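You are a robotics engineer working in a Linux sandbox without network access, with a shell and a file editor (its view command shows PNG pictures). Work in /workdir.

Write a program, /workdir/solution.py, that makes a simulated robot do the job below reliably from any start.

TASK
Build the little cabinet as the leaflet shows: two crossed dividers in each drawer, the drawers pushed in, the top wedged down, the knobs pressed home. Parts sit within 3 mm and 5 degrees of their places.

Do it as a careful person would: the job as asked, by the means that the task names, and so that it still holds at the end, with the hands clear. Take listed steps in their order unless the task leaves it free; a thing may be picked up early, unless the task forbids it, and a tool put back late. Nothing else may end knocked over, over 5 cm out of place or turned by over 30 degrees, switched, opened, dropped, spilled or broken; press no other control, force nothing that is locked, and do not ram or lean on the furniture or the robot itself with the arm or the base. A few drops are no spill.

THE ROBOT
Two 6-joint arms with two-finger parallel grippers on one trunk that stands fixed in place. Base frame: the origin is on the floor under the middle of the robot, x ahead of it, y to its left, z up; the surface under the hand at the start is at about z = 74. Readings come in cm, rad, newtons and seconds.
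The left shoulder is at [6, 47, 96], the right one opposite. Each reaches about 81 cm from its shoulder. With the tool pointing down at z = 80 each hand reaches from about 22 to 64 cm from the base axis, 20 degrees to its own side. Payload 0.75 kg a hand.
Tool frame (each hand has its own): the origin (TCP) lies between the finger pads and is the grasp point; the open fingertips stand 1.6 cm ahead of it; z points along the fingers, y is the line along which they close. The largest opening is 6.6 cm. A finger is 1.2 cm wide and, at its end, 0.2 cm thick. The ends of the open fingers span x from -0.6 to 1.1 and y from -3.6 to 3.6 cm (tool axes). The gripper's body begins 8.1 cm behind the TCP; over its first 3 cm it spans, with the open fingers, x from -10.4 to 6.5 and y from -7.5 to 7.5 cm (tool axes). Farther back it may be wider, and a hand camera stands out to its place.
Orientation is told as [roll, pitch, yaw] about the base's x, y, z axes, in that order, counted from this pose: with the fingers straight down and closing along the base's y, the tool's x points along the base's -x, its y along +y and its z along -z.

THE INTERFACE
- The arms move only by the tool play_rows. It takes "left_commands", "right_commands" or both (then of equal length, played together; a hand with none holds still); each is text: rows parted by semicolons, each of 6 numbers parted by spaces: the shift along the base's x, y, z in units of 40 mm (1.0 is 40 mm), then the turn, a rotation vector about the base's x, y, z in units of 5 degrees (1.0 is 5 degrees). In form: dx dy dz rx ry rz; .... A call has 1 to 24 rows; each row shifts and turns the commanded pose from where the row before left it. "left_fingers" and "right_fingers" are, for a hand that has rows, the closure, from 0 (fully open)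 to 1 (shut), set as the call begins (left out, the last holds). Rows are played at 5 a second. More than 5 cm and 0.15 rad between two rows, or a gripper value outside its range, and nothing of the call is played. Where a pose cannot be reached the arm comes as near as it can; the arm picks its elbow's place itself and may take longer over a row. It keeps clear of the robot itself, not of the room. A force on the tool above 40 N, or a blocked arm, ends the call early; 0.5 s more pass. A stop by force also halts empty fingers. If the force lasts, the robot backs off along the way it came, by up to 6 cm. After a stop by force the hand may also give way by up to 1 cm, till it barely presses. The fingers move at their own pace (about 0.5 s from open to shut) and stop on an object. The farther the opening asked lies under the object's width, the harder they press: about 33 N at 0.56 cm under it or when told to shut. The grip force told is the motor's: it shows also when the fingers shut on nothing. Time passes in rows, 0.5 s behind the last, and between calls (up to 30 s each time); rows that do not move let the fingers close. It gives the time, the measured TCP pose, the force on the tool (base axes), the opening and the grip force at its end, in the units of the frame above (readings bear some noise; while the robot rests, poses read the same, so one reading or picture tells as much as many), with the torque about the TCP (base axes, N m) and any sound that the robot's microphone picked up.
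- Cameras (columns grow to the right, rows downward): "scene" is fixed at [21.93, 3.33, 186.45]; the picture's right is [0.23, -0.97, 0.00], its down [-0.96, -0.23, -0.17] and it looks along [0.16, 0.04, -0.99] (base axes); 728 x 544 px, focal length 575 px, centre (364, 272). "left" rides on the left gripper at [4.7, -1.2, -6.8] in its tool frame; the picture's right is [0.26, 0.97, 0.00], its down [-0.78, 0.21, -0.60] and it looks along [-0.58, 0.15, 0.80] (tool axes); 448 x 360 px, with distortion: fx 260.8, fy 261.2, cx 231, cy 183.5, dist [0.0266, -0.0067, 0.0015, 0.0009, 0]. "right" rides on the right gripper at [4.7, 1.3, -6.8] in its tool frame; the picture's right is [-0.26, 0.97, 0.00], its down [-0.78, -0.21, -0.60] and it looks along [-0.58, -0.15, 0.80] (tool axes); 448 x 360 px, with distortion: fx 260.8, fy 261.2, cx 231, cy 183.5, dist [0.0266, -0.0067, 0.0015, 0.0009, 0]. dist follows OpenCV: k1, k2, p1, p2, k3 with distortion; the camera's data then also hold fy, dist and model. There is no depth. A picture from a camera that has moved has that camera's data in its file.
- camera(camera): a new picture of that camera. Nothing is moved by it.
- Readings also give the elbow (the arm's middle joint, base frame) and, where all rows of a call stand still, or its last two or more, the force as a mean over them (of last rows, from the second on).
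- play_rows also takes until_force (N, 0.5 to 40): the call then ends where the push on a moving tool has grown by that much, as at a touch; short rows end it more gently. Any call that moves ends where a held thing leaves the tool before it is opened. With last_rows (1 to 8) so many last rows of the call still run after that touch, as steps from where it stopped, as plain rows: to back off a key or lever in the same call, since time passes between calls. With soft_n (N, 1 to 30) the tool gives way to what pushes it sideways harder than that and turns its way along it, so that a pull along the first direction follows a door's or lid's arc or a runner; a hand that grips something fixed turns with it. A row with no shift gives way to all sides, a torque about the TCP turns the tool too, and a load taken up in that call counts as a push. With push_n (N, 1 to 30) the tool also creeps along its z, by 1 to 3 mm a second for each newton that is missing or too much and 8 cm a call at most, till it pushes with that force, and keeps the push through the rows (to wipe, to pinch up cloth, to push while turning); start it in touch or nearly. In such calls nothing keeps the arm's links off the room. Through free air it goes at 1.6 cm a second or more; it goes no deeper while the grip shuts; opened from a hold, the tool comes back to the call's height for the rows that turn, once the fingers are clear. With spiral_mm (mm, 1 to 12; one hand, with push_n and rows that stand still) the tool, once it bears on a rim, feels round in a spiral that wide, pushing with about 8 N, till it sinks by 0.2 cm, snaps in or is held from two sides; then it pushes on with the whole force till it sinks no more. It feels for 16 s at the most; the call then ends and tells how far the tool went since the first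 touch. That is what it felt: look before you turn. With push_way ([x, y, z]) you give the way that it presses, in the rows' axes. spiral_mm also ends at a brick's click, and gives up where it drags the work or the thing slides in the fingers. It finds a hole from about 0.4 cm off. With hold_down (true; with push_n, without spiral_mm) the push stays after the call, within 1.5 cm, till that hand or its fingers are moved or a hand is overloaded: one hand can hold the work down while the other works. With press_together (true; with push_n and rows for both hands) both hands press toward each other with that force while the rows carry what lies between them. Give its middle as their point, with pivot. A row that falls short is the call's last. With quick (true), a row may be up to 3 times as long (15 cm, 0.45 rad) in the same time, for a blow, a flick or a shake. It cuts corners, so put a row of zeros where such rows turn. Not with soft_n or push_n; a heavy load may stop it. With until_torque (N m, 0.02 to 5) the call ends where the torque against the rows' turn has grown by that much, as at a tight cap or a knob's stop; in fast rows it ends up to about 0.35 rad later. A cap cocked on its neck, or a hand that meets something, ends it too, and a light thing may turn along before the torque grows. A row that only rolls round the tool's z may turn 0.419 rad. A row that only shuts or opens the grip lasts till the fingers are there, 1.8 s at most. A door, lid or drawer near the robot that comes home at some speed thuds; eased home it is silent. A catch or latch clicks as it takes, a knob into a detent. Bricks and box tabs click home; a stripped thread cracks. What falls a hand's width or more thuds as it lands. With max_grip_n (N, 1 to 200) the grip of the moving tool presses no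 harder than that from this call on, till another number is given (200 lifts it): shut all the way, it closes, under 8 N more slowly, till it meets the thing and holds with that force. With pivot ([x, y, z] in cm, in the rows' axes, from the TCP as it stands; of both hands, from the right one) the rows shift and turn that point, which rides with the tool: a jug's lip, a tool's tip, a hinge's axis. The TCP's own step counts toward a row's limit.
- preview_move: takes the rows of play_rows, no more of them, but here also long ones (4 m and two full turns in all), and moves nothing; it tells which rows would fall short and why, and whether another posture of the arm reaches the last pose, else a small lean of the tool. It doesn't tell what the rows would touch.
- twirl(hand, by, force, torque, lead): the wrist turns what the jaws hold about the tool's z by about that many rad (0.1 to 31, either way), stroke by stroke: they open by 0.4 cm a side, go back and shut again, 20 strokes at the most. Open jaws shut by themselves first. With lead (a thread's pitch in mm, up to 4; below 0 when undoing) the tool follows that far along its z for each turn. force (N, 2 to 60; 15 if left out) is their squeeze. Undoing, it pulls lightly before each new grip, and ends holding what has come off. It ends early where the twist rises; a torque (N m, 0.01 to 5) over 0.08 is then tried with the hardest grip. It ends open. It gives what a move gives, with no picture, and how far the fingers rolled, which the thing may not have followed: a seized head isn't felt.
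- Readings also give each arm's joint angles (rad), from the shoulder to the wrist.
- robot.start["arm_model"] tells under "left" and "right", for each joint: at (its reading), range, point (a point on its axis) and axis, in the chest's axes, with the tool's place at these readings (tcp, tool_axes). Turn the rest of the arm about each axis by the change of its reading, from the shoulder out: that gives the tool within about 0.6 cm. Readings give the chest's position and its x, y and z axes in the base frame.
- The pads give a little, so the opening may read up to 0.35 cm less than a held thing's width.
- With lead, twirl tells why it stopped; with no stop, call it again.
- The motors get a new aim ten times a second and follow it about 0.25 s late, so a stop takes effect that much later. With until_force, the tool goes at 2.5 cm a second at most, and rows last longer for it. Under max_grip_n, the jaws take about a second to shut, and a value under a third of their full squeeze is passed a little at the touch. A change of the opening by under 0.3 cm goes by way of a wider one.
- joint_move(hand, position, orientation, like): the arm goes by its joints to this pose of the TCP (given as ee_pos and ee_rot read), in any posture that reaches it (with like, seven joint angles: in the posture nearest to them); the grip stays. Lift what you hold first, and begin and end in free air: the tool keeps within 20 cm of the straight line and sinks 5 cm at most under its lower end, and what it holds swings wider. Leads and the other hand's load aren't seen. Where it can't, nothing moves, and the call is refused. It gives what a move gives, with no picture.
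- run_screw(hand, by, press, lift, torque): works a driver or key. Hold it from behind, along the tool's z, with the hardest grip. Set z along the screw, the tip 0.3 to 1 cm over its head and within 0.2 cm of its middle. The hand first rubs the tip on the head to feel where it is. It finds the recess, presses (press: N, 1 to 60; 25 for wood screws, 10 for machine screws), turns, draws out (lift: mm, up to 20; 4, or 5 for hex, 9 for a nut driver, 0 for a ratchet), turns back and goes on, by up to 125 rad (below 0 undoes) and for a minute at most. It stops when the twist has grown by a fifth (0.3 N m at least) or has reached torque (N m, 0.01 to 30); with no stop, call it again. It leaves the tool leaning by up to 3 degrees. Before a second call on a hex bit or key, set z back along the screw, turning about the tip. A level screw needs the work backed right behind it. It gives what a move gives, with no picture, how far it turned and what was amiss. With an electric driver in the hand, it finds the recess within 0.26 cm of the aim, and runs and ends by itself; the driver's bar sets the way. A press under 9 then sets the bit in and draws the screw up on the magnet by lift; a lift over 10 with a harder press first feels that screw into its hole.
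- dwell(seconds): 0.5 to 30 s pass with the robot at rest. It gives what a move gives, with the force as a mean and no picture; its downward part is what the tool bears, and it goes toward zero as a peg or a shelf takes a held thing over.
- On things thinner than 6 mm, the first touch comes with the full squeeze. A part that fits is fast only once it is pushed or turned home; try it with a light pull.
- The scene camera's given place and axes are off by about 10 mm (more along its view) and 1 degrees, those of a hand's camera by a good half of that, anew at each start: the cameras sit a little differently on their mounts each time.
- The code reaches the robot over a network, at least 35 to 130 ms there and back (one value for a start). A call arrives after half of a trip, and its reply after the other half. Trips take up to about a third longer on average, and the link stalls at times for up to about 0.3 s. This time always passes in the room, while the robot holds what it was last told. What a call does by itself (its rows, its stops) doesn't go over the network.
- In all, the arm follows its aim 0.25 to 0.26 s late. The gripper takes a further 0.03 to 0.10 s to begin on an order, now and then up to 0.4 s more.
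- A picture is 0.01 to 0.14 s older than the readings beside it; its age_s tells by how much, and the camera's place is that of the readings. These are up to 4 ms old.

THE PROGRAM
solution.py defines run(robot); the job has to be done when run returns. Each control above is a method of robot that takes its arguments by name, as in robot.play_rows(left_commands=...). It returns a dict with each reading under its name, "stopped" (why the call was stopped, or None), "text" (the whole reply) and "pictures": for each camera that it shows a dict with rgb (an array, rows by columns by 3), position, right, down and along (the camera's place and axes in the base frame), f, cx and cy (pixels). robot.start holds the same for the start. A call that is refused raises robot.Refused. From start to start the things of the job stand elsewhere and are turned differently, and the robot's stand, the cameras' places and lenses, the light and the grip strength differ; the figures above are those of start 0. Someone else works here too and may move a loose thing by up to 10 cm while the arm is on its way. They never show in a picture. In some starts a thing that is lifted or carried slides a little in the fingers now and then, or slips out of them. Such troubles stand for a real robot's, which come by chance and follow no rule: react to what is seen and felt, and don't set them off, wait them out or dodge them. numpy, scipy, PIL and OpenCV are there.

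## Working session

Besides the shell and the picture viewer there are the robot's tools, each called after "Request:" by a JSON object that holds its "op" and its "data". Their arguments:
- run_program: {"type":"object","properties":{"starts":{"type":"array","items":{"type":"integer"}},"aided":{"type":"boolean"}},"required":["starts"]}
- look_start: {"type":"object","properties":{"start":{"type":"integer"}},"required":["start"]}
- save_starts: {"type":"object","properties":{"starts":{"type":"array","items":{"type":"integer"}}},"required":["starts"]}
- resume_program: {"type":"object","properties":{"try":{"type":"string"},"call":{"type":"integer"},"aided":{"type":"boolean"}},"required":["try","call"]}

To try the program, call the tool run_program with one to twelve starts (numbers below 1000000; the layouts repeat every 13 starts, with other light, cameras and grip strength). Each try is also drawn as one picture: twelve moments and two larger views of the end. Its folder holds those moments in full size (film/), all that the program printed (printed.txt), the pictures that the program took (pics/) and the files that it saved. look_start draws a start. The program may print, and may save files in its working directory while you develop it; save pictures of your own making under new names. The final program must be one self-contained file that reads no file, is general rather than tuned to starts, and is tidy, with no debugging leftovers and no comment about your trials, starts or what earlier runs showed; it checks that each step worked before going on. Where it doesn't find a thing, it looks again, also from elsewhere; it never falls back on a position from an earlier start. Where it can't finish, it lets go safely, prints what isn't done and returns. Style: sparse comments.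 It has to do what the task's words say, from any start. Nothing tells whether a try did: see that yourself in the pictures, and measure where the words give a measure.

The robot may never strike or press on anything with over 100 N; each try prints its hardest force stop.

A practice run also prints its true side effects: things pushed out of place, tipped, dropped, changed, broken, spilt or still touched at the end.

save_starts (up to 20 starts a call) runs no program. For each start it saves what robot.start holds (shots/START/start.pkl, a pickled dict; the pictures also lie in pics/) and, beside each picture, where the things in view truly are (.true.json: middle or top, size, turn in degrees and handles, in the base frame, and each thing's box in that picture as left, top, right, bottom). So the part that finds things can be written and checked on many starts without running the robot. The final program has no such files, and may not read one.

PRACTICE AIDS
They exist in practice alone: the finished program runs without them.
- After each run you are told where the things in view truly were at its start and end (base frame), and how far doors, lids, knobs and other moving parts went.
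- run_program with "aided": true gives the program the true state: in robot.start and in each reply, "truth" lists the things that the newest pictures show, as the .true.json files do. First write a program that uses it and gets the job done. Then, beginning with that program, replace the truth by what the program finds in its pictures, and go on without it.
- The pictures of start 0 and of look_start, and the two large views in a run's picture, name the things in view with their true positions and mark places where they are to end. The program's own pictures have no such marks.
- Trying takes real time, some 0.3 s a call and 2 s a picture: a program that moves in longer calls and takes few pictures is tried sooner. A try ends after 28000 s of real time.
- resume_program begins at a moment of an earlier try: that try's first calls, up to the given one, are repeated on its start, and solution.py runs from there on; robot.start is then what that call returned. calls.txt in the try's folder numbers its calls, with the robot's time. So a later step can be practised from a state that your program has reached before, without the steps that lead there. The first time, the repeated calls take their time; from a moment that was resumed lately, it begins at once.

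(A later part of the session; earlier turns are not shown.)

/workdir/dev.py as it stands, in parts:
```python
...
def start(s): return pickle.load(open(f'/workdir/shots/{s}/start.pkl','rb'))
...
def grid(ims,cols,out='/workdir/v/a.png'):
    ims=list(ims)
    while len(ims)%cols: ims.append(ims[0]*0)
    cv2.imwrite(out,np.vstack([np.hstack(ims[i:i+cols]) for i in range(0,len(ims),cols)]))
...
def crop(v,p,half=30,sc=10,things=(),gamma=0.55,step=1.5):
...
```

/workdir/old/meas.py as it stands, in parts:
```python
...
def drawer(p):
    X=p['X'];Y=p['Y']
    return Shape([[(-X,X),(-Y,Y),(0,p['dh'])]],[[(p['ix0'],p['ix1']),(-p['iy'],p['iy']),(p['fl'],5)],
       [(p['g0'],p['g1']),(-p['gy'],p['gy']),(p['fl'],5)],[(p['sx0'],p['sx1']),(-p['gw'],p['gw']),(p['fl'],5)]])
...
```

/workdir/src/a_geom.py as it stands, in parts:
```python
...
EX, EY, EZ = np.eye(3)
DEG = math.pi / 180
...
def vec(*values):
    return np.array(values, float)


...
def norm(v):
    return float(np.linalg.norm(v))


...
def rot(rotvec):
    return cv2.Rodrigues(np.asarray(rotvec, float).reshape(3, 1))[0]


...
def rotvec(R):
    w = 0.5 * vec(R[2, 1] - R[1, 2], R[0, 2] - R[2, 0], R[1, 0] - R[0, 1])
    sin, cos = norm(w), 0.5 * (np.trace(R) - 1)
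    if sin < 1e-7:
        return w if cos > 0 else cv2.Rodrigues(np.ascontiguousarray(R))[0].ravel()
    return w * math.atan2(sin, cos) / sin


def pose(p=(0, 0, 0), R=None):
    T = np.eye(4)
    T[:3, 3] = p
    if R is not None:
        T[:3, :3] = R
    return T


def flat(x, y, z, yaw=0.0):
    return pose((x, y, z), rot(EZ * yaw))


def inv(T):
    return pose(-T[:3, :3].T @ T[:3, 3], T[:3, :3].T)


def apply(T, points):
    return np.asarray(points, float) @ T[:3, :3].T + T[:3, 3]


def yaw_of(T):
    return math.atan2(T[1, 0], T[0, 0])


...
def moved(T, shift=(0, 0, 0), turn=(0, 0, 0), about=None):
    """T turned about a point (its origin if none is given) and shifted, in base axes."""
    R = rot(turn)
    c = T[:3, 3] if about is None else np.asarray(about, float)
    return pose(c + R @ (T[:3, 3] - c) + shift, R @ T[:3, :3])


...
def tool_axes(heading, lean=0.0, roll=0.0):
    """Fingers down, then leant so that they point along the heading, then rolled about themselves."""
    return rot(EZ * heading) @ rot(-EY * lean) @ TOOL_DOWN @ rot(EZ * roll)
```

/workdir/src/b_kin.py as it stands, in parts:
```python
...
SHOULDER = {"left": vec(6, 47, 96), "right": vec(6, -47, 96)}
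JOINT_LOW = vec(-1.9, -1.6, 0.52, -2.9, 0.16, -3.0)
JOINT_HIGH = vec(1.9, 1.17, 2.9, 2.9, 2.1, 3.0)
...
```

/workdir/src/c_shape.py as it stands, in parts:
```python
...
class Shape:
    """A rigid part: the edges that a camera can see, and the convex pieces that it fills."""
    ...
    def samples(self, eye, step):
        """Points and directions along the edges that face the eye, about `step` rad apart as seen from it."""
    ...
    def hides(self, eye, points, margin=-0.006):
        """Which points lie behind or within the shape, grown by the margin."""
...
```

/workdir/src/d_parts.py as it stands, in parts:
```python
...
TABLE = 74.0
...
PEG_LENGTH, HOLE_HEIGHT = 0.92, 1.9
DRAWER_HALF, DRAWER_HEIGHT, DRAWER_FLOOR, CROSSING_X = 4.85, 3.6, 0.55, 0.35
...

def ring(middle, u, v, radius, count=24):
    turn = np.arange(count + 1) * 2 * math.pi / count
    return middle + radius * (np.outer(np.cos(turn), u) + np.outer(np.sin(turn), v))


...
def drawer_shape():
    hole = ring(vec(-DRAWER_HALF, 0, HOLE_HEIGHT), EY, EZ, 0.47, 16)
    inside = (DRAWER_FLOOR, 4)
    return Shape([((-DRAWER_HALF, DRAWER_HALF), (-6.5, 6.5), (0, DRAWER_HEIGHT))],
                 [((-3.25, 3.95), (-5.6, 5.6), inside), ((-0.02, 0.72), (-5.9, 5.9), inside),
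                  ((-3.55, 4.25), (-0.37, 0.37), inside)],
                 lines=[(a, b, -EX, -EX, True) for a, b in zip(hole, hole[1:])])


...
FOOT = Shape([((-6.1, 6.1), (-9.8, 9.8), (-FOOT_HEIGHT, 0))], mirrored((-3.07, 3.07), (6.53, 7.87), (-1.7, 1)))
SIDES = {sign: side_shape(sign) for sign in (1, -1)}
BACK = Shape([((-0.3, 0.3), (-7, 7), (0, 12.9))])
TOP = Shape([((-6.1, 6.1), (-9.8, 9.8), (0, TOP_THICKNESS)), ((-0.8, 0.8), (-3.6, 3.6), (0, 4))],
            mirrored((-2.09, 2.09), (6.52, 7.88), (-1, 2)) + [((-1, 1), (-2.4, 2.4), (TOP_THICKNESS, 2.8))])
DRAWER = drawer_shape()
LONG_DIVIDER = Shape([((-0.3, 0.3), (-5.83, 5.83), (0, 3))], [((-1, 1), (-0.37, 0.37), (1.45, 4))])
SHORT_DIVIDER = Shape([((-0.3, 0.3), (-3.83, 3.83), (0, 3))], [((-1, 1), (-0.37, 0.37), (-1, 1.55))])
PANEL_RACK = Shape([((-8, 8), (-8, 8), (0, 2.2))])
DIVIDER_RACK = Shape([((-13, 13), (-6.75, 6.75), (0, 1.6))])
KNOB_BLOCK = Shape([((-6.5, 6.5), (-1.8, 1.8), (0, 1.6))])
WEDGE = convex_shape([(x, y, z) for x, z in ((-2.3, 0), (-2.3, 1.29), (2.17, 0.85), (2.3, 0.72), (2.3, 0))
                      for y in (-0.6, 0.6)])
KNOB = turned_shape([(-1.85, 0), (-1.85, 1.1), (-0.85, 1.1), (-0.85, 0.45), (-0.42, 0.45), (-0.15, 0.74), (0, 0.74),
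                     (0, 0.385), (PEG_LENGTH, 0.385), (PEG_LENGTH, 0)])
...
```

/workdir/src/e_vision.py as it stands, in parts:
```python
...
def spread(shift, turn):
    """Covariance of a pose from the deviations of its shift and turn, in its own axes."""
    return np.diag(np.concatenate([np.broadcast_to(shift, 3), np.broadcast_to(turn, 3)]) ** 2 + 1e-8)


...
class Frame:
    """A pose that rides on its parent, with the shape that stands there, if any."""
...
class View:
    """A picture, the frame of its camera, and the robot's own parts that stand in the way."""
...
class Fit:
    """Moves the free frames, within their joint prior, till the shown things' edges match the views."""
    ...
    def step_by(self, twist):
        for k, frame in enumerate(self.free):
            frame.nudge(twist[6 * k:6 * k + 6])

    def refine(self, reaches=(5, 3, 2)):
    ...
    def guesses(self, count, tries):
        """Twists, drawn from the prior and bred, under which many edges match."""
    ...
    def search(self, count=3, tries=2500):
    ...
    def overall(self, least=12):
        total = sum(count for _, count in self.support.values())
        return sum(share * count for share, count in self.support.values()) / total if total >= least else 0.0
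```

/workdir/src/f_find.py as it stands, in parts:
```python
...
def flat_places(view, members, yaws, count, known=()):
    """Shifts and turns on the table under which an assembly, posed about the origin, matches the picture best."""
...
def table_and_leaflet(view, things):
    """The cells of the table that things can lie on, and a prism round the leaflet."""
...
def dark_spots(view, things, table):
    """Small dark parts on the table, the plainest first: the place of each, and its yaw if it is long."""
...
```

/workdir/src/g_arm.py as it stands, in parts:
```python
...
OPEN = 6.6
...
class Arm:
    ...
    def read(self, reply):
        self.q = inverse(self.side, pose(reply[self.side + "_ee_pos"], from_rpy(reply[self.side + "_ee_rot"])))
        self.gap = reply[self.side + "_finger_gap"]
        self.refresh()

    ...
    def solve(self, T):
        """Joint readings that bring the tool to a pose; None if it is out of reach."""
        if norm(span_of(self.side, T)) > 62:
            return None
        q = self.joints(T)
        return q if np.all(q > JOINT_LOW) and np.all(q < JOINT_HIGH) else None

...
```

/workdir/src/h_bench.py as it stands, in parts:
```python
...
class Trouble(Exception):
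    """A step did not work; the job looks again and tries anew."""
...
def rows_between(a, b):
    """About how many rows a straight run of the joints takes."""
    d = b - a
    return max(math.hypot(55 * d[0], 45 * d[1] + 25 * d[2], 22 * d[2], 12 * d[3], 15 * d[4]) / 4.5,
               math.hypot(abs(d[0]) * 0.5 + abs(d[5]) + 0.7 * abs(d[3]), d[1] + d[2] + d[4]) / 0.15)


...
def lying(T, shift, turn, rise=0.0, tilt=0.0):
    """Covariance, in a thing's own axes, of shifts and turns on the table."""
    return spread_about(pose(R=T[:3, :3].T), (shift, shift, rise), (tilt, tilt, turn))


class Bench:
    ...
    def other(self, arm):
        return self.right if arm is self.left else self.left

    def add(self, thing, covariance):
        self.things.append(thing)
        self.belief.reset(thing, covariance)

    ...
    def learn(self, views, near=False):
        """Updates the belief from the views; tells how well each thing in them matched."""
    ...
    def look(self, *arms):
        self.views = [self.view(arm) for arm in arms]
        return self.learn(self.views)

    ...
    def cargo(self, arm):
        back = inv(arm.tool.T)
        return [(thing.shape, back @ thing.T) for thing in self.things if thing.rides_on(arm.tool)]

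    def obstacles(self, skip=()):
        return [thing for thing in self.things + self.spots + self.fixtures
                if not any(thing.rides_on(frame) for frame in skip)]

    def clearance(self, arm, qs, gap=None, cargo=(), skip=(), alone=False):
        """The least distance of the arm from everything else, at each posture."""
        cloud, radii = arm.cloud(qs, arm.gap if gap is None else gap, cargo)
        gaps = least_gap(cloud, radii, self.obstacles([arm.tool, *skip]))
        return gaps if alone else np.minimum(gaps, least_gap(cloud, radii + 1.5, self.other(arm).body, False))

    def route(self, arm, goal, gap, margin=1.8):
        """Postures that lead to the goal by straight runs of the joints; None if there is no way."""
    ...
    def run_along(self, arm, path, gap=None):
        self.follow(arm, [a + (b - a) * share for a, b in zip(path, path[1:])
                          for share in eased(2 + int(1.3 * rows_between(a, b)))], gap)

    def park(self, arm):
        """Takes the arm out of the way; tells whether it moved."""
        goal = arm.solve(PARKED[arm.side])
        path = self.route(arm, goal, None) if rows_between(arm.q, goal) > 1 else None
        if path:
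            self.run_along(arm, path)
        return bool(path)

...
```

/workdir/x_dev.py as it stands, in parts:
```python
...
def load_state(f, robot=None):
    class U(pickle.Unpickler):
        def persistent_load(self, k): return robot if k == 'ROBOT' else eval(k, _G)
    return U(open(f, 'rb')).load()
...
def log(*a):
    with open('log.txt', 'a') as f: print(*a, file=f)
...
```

View /workdir/v/a.png

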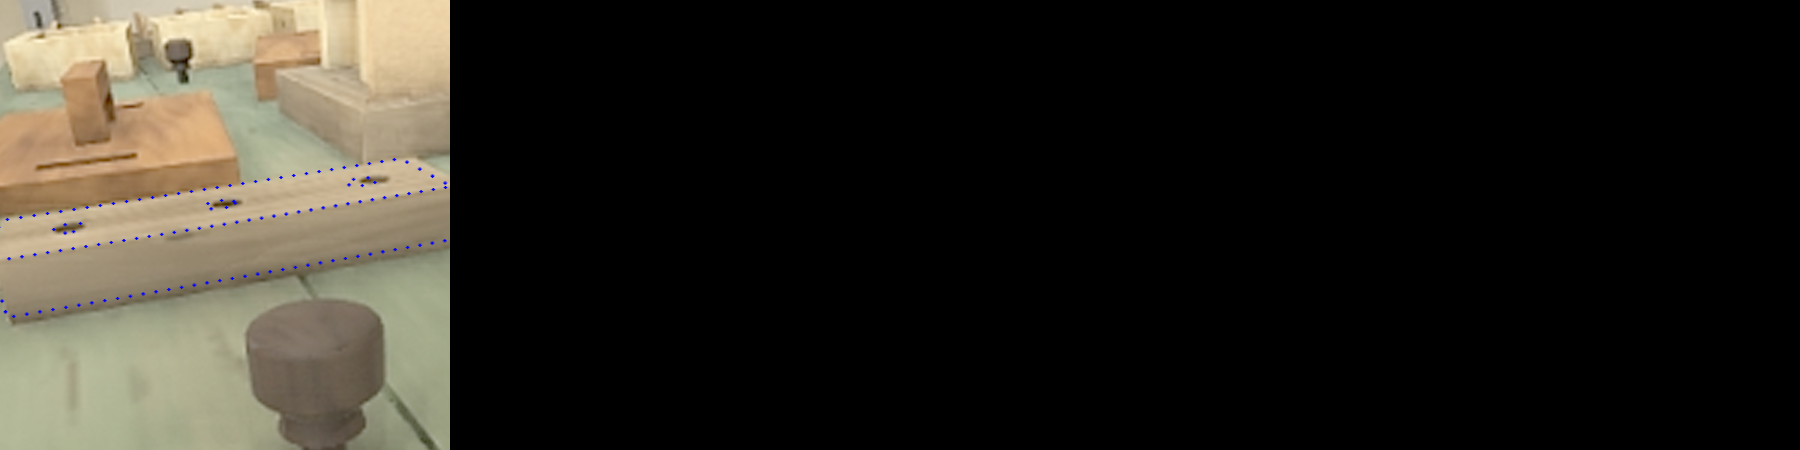

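```bash
cd /workdir && python3 - <<'E'
f='src/d_parts.py';s=open(f).read()
s=s.replace('''def ring(middle, u, v, radius, count=24):
    turn = np.arange(count + 1) * 2 * math.pi / count
    return middle + radius * (np.outer(np.cos(turn), u) + np.outer(np.sin(turn), v))
''','''def peg_hole(middle, u, v, count=16):
    turn = np.arange(count + 1) * 2 * math.pi / count
    rim, out = middle + 0.47 * (np.outer(np.cos(turn), u) + np.outer(np.sin(turn), v)), np.cross(u, v)
    return [(a, b, out, out, True) for a, b in zip(rim, rim[1:])]
''')
s=s.replace("    hole = ring(vec(-DRAWER_HALF, 0, HOLE_HEIGHT), EY, EZ, 0.47, 16)\n","")
s=s.replace("lines=[(a, b, -EX, -EX, True) for a, b in zip(hole, hole[1:])])","lines=peg_hole(vec(-DRAWER_HALF, 0, HOLE_HEIGHT), EZ, EY))")
s=s.replace("KNOB_BLOCK = Shape([((-6.5, 6.5), (-1.8, 1.8), (0, 1.6))])","""KNOB_BLOCK = Shape([((-6.5, 6.5), (-2, 2), (0, 1.6))],
                   lines=[line for x in (-4.5, 0, 4.5) for line in peg_hole(vec(x, 0, 1.6), EX, EY)])""")
s+='''

def resting(shape, turn=(0, 0, 0)):
    """The pose in which a shape, so turned, rests on the table with its middle over the origin."""
    R = rot(turn)
    return pose(-(R @ shape.middle) * (1, 1, 0) + EZ * (TABLE - (shape.corners @ R[2]).min()), R)
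'''
open(f,'w').write(s)
E
cat > src/i_survey.py <<'E'
NAMES = {FOOT: "foot", TOP: "top", DRAWER: "drawer", SIDES[1]: "left side", SIDES[-1]: "right side", BACK: "back",
         LONG_DIVIDER: "long divider", SHORT_DIVIDER: "short divider", WEDGE: "wedge", KNOB: "knob",
         PANEL_RACK: "panel rack", DIVIDER_RACK: "divider rack", KNOB_BLOCK: "block"}
QUARTER = math.pi / 2
# The ways in which the small parts lie, the usual one first.
RESTS = {WEDGE: [resting(WEDGE, turn) for turn in (np.zeros(3), EX * QUARTER, -EX * QUARTER,
                                                   rotvec(rot(EY * 0.098) @ rot(EX * math.pi)))],
         KNOB: [resting(KNOB, EY * turn) for turn in (QUARTER, 0.385, -QUARTER)]}


def part(shape, local=None, parent=None):
    return Frame(resting(shape) if local is None else local, parent, shape, NAMES[shape])


def panel_rack():
    rack = part(PANEL_RACK)
    return [rack, part(SIDES[1], pose((0, 6, 2.2)), rack), part(SIDES[-1], pose((0, -1.02, 2.2)), rack),
            part(BACK, moved(flat(0, -6.02, 0.55, -QUARTER), turn=0.037 * EX), rack)]


def divider_rack():
    rack = part(DIVIDER_RACK)
    return [rack] + [part((LONG_DIVIDER, SHORT_DIVIDER)[k % 2], pose((4.5 * k - 11.22, 0, 0.6)), rack) for k in range(6)]


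def middle_of(thing):
    return apply(thing.T, thing.shape.middle)


def strain(qs):
    """How near the postures come to the joints' limits."""
    qs = np.reshape(qs, (-1, 6))
    return float(np.exp(-np.minimum(qs - JOINT_LOW, JOINT_HIGH - qs) / 0.12).sum(1).max())


class Survey(Bench):
    """Finds the parts and learns the errors of the cameras and the arms."""

    def all_of(self, *shapes):
        return [thing for thing in self.things if thing.shape in shapes]

    def the(self, shape):
        return self.all_of(shape)[0]

    def find_mounts(self):
        for arm in self.arms:
            view = View(self.robot.start["pictures"][arm.side], arm.camera)
            Fit([view], arm.fingers, arm.fingers, [arm.camera], spread((0.5, 0.5, 0.9), 0.007), 3).search(4, 4000)

    def spot(self, view, members, yaws, besides=(), count=4):
        """Puts an assembly where the scene picture shows it; tells how well it matches there."""
        root, results = members[0], []
        root.local = rest = resting(root.shape)
        known = [thing for thing in self.things if thing not in members] + list(besides)
        for T in flat_places(view, members, np.array(yaws) * DEG, count, known):
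            root.local = T @ rest
            fit = Fit([view], members, members + known, [root], lying(root.T, 0.6, 0.06), 3).refine((4, 3, 2))
            results.append((fit.score, fit.overall(), root.local))
        _, match, root.local = max(results, key=lambda result: result[0])
        return match

    def spot_plates(self, view):
        """The top and the foot have one outline, so both ways of telling them apart are tried."""
        results = []
        for shapes in ((TOP, FOOT), (FOOT, TOP)):
            first, second = plates = [part(shape) for shape in shapes]
            matches = [self.spot(view, [first], range(0, 180, 5)), self.spot(view, [second], range(0, 180, 5), [first])]
            results.append(list(zip(plates, matches)))
        return max(results, key=lambda result: sum(match for _, match in result))

    def find_large_parts(self, view):
        def keep(members, match):
            if match < 0.55:
                raise Trouble(f"the {members[0].name} is not to be seen")
            self.add(members[0], lying(members[0].T, 6, 0.2, 0.02, 0.002))
            for member in members[1:]:
                self.add(member, spread(0.07, (0.015, 0.03 if member.shape is BACK else 0.01, 0.01)))
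        self.things.clear()
        for members in ([part(DRAWER)] for _ in range(3)):
            keep(members, self.spot(view, members, range(0, 360, 5)))
        for plate, match in self.spot_plates(view):
            keep([plate], match)
        for members in (panel_rack(), divider_rack(), [part(KNOB_BLOCK)]):
            keep(members, self.spot(view, members, range(-20, 21, 5)))
        self.learn([view], near=True)

    def map_table(self, view):
        self.table, leaflet = table_and_leaflet(view, self.things)
        self.fixtures[1:] = [Frame(np.eye(4), None, leaflet)] if leaflet else []

    def candidates(self, view):
        """What may be a wedge or a knob in the view, the plainest first."""
        return [part(shape, flat(*place, 0, yaw or 0) @ RESTS[shape][0])
                for place, yaw in dark_spots(view, self.things, self.table) for shape in [KNOB if yaw is None else WEDGE]]

    def note_small_parts(self, view):
        self.spots = self.candidates(view)[:5 - len(self.all_of(WEDGE, KNOB))]

    def recognise(self, view, place):
        """The small part that a close view shows about a place, or None."""
        fits = []
        for shape, rests in RESTS.items():
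            for k, rest in enumerate(rests):
                for yaw in range(0, 360, 360 if shape is KNOB and k != 1 else 30):
                    thing = part(shape, flat(*place[:2], 0, yaw * DEG) @ rest)
                    fit = Fit([view], [thing], self.things + [thing], [thing], lying(thing.T, 0.6, 0.15), 2.5)
                    for twist in fit.guesses(1, 600):
                        fit.step_by(twist)
                        fits.append((fit.refine((4, 2)), 1.0 if k else 1.08))
        fits.sort(key=lambda entry: -entry[0].score * entry[1])
        fits = [(fit.search(2, 600), odds) for fit, odds in fits[:6]]
        if fits:
            best = max(fits, key=lambda entry: entry[0].score * entry[1])[0]
            if best.overall() > 0.55:
                return best.shown[0]
        return None

    def identify(self, spot):
        """Looks at a spot closely; gives the part that lies there, or None."""
        point = middle_of(spot)
        for arm in sorted(self.arms, key=lambda arm: norm(point - SHOULDER[arm.side])):
            across = spot.T[:3, 1] * (spot.shape is WEDGE)
            if arm.held is None and self.observe(arm, [spot], point, 15, lambda along: abs(along @ across) - 4 * abs(along[2] + 0.75)):
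                self.look(arm)
                thing = self.recognise(self.views[0], point)
                self.spots = [other for other in self.spots if norm(middle_of(other) - point) > 1]
                if thing:
                    self.add(thing, lying(thing.T, 0.3, 0.05, 0.02, 0.002))
                    self.learn(self.views, near=True)
                return thing
        return None

    def vantages(self, arm, point, distance):
        """Postures from which the hand's camera looks at the point, and the camera's pose at each."""
        for heading, lean, roll in itertools.product(range(0, 360, 30), (0, 22, 44, 66), (0, 60, 180, 300)):
            if lean or not roll:
                T = pose(R=tool_axes(heading * DEG, lean * DEG, roll * DEG))
                camera = T @ arm.camera.local
                T[:3, 3] = point - distance * camera[:3, 2] - camera[:3, 3]
                q = arm.solve(T) if camera[2, 2] < -0.15 else None
                if q is not None:
                    yield q, T @ arm.camera.local

    def observe(self, arm, subjects, point, distance=17.0, liking=lambda along: 0.0):
        """Brings a hand's camera to where it sees most of the subjects' edges near the point."""
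        near = [t for t in self.obstacles([arm.tool]) + self.other(arm).body
                if norm(middle_of(t) - point) < distance + t.shape.radius + 5]
        options = [(0.5 * strain(q) + 0.02 * rows_between(arm.q, q) - liking(camera[:3, 2]) + extra, q, camera[:3, 3])
                   for scale, extra in ((1, 0), (1.4, 0.5)) for q, camera in self.vantages(arm, point, scale * distance)]
        rated = []
        for cost, q, eye in sorted(options, key=lambda option: option[0]):
            if len(rated) < 14 and self.clearance(arm, [q], None if arm.held else OPEN, self.cargo(arm))[0] > 1.5:
                for subject in subjects:
                    points = apply(subject.T, subject.shape.samples(apply(inv(subject.T), eye), 0.04)[0])
                    points = points[np.linalg.norm(points - point, axis=1) < 0.55 * distance]
                    for thing in near:
                        points = points[~thing.shape.hides(apply(inv(thing.T), eye), apply(inv(thing.T), points))]
                    cost -= math.log(len(points) + 1) / len(subjects)
                rated.append((cost, q))
        for _, q in sorted(rated, key=lambda option: option[0])[:3]:
            path = self.route(arm, q, None if arm.held else OPEN)
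            if path:
                self.run_along(arm, path, None if arm.held else OPEN)
                return True
        return False

    def find_arm_errors(self):
        """Looks at the parts from several sides with each hand."""
        foot, top, rack, dividers = map(self.the, (FOOT, TOP, PANEL_RACK, DIVIDER_RACK))
        drawers = sorted(self.all_of(DRAWER), key=lambda drawer: drawer.place[0])
        tours = {self.right: ((top, 20, 60), (foot, 80, 45), (rack, -20, 45), (top, 120, 70), (rack, 40, 70)),
                 self.left: ((drawers[1], -20, 60), (foot, -80, 45), (dividers, 20, 45), (drawers[0], -120, 70),
                             (drawers[2], -40, 70))}
        for arm, tour in tours.items():
            good = 0
            for thing, heading, dip in tour:
                wanted = rot(EZ * heading * DEG) @ rot(EY * dip * DEG) @ EX
                if self.observe(arm, [thing], thing.place + EZ * (8 if thing is rack else 1), 27 if good < 2 else 22,
                                lambda along: 6 * along @ wanted):
                    good += self.look(arm).get(thing, 0) > 0.5
            self.park(arm)
            if good < 3:
                raise Trouble(f"the {arm.side} hand's camera does not find the parts")
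E
cat > t15.py <<'E'
exec(open('dev.py').read())
ims=[]
for tag,pl in(('2_0',(47.3,-37.9)),('2_1',(47.5,-37.5)),('2_2',(47.0,-37.9)),('2_0',(47.1,-33.1)),('0_0',(47.1,-33.4)),('0_1',(47.4,-33.1)),('0_2',(47.1,-33.1)),('3_0',(36,-42.)),('3_1',(36.4,-42.3)),('1_0',(51,-24)),('1_2',(51,-24)),('3_0',(38,-38))):
    j=load_state(f'runs/009_start0/s_small{tag}.pkl');v=j.views[0];j.spots=[]
    t0=time.time();t=j.recognise(v,pl)
    print(tag,'%.1fs'%(time.time()-t0),None if t is None else (t.name,middle_of(t),round(yaw_of(t.T)/DEG),t.T[2,:3],Fit([v],[t],[t],[t],lying(t.T,.1,.01),2.5).refine((2,)).support[t]))
    ims.append(crop(v,(*pl,75),60,2.5,[t] if t else []))
grid(ims,6)
E
python3 t15.py
```

```text
2_0 2.3s ('wedge', array([ 47.5 , -37.33,  74.65]), 175, array([ 0., -0.,  1.]), (0.7742264645418956, 139))
2_1 2.1s ('wedge', array([ 47.5 , -37.34,  74.64]), 175, array([ 0., -0.,  1.]), (0.9198846211151751, 141))
2_2 1.6s ('wedge', array([ 47.46, -37.22,  74.64]), 175, array([-0.,  0.,  1.]), (0.8391286724198727, 137))
2_0 1.4s ('wedge', array([ 47.24, -32.47,  74.64]), 93, array([-0., -0.,  1.]), (0.8423114004582134, 105))
0_0 1.4s ('wedge', array([ 48.66, -32.04,  74.64]), 96, array([0., 0., 1.]), (0.7738045374174932, 167))
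0_1 1.4s ('wedge', array([ 47.05, -32.56,  74.64]), 93, array([ 0., -0.,  1.]), (0.9062578286543977, 114))
0_2 1.4s ('wedge', array([ 47.09, -32.59,  74.65]), 91, array([ 0., -0.,  1.]), (0.7070423636108414, 77))
3_0 2.2s ('knob', array([ 36.08, -41.8 ,  75.38]), -45, array([-1., -0.,  0.]), (0.7271305292188934, 123))
3_1 1.9s ('knob', array([ 36.19, -41.92,  75.38]), -83, array([-1., -0.,  0.]), (0.6668622747283247, 132))
1_0 2.0s ('knob', array([ 50.65, -23.39,  75.38]), -1, array([-1., -0.,  0.]), (0.6979829102189595, 126))
1_2 2.3s ('knob', array([ 50.6 , -23.27,  75.39]), 95, array([-1.,  0., -0.]), (0.6344828267883303, 127))
3_0 2.6s None
```

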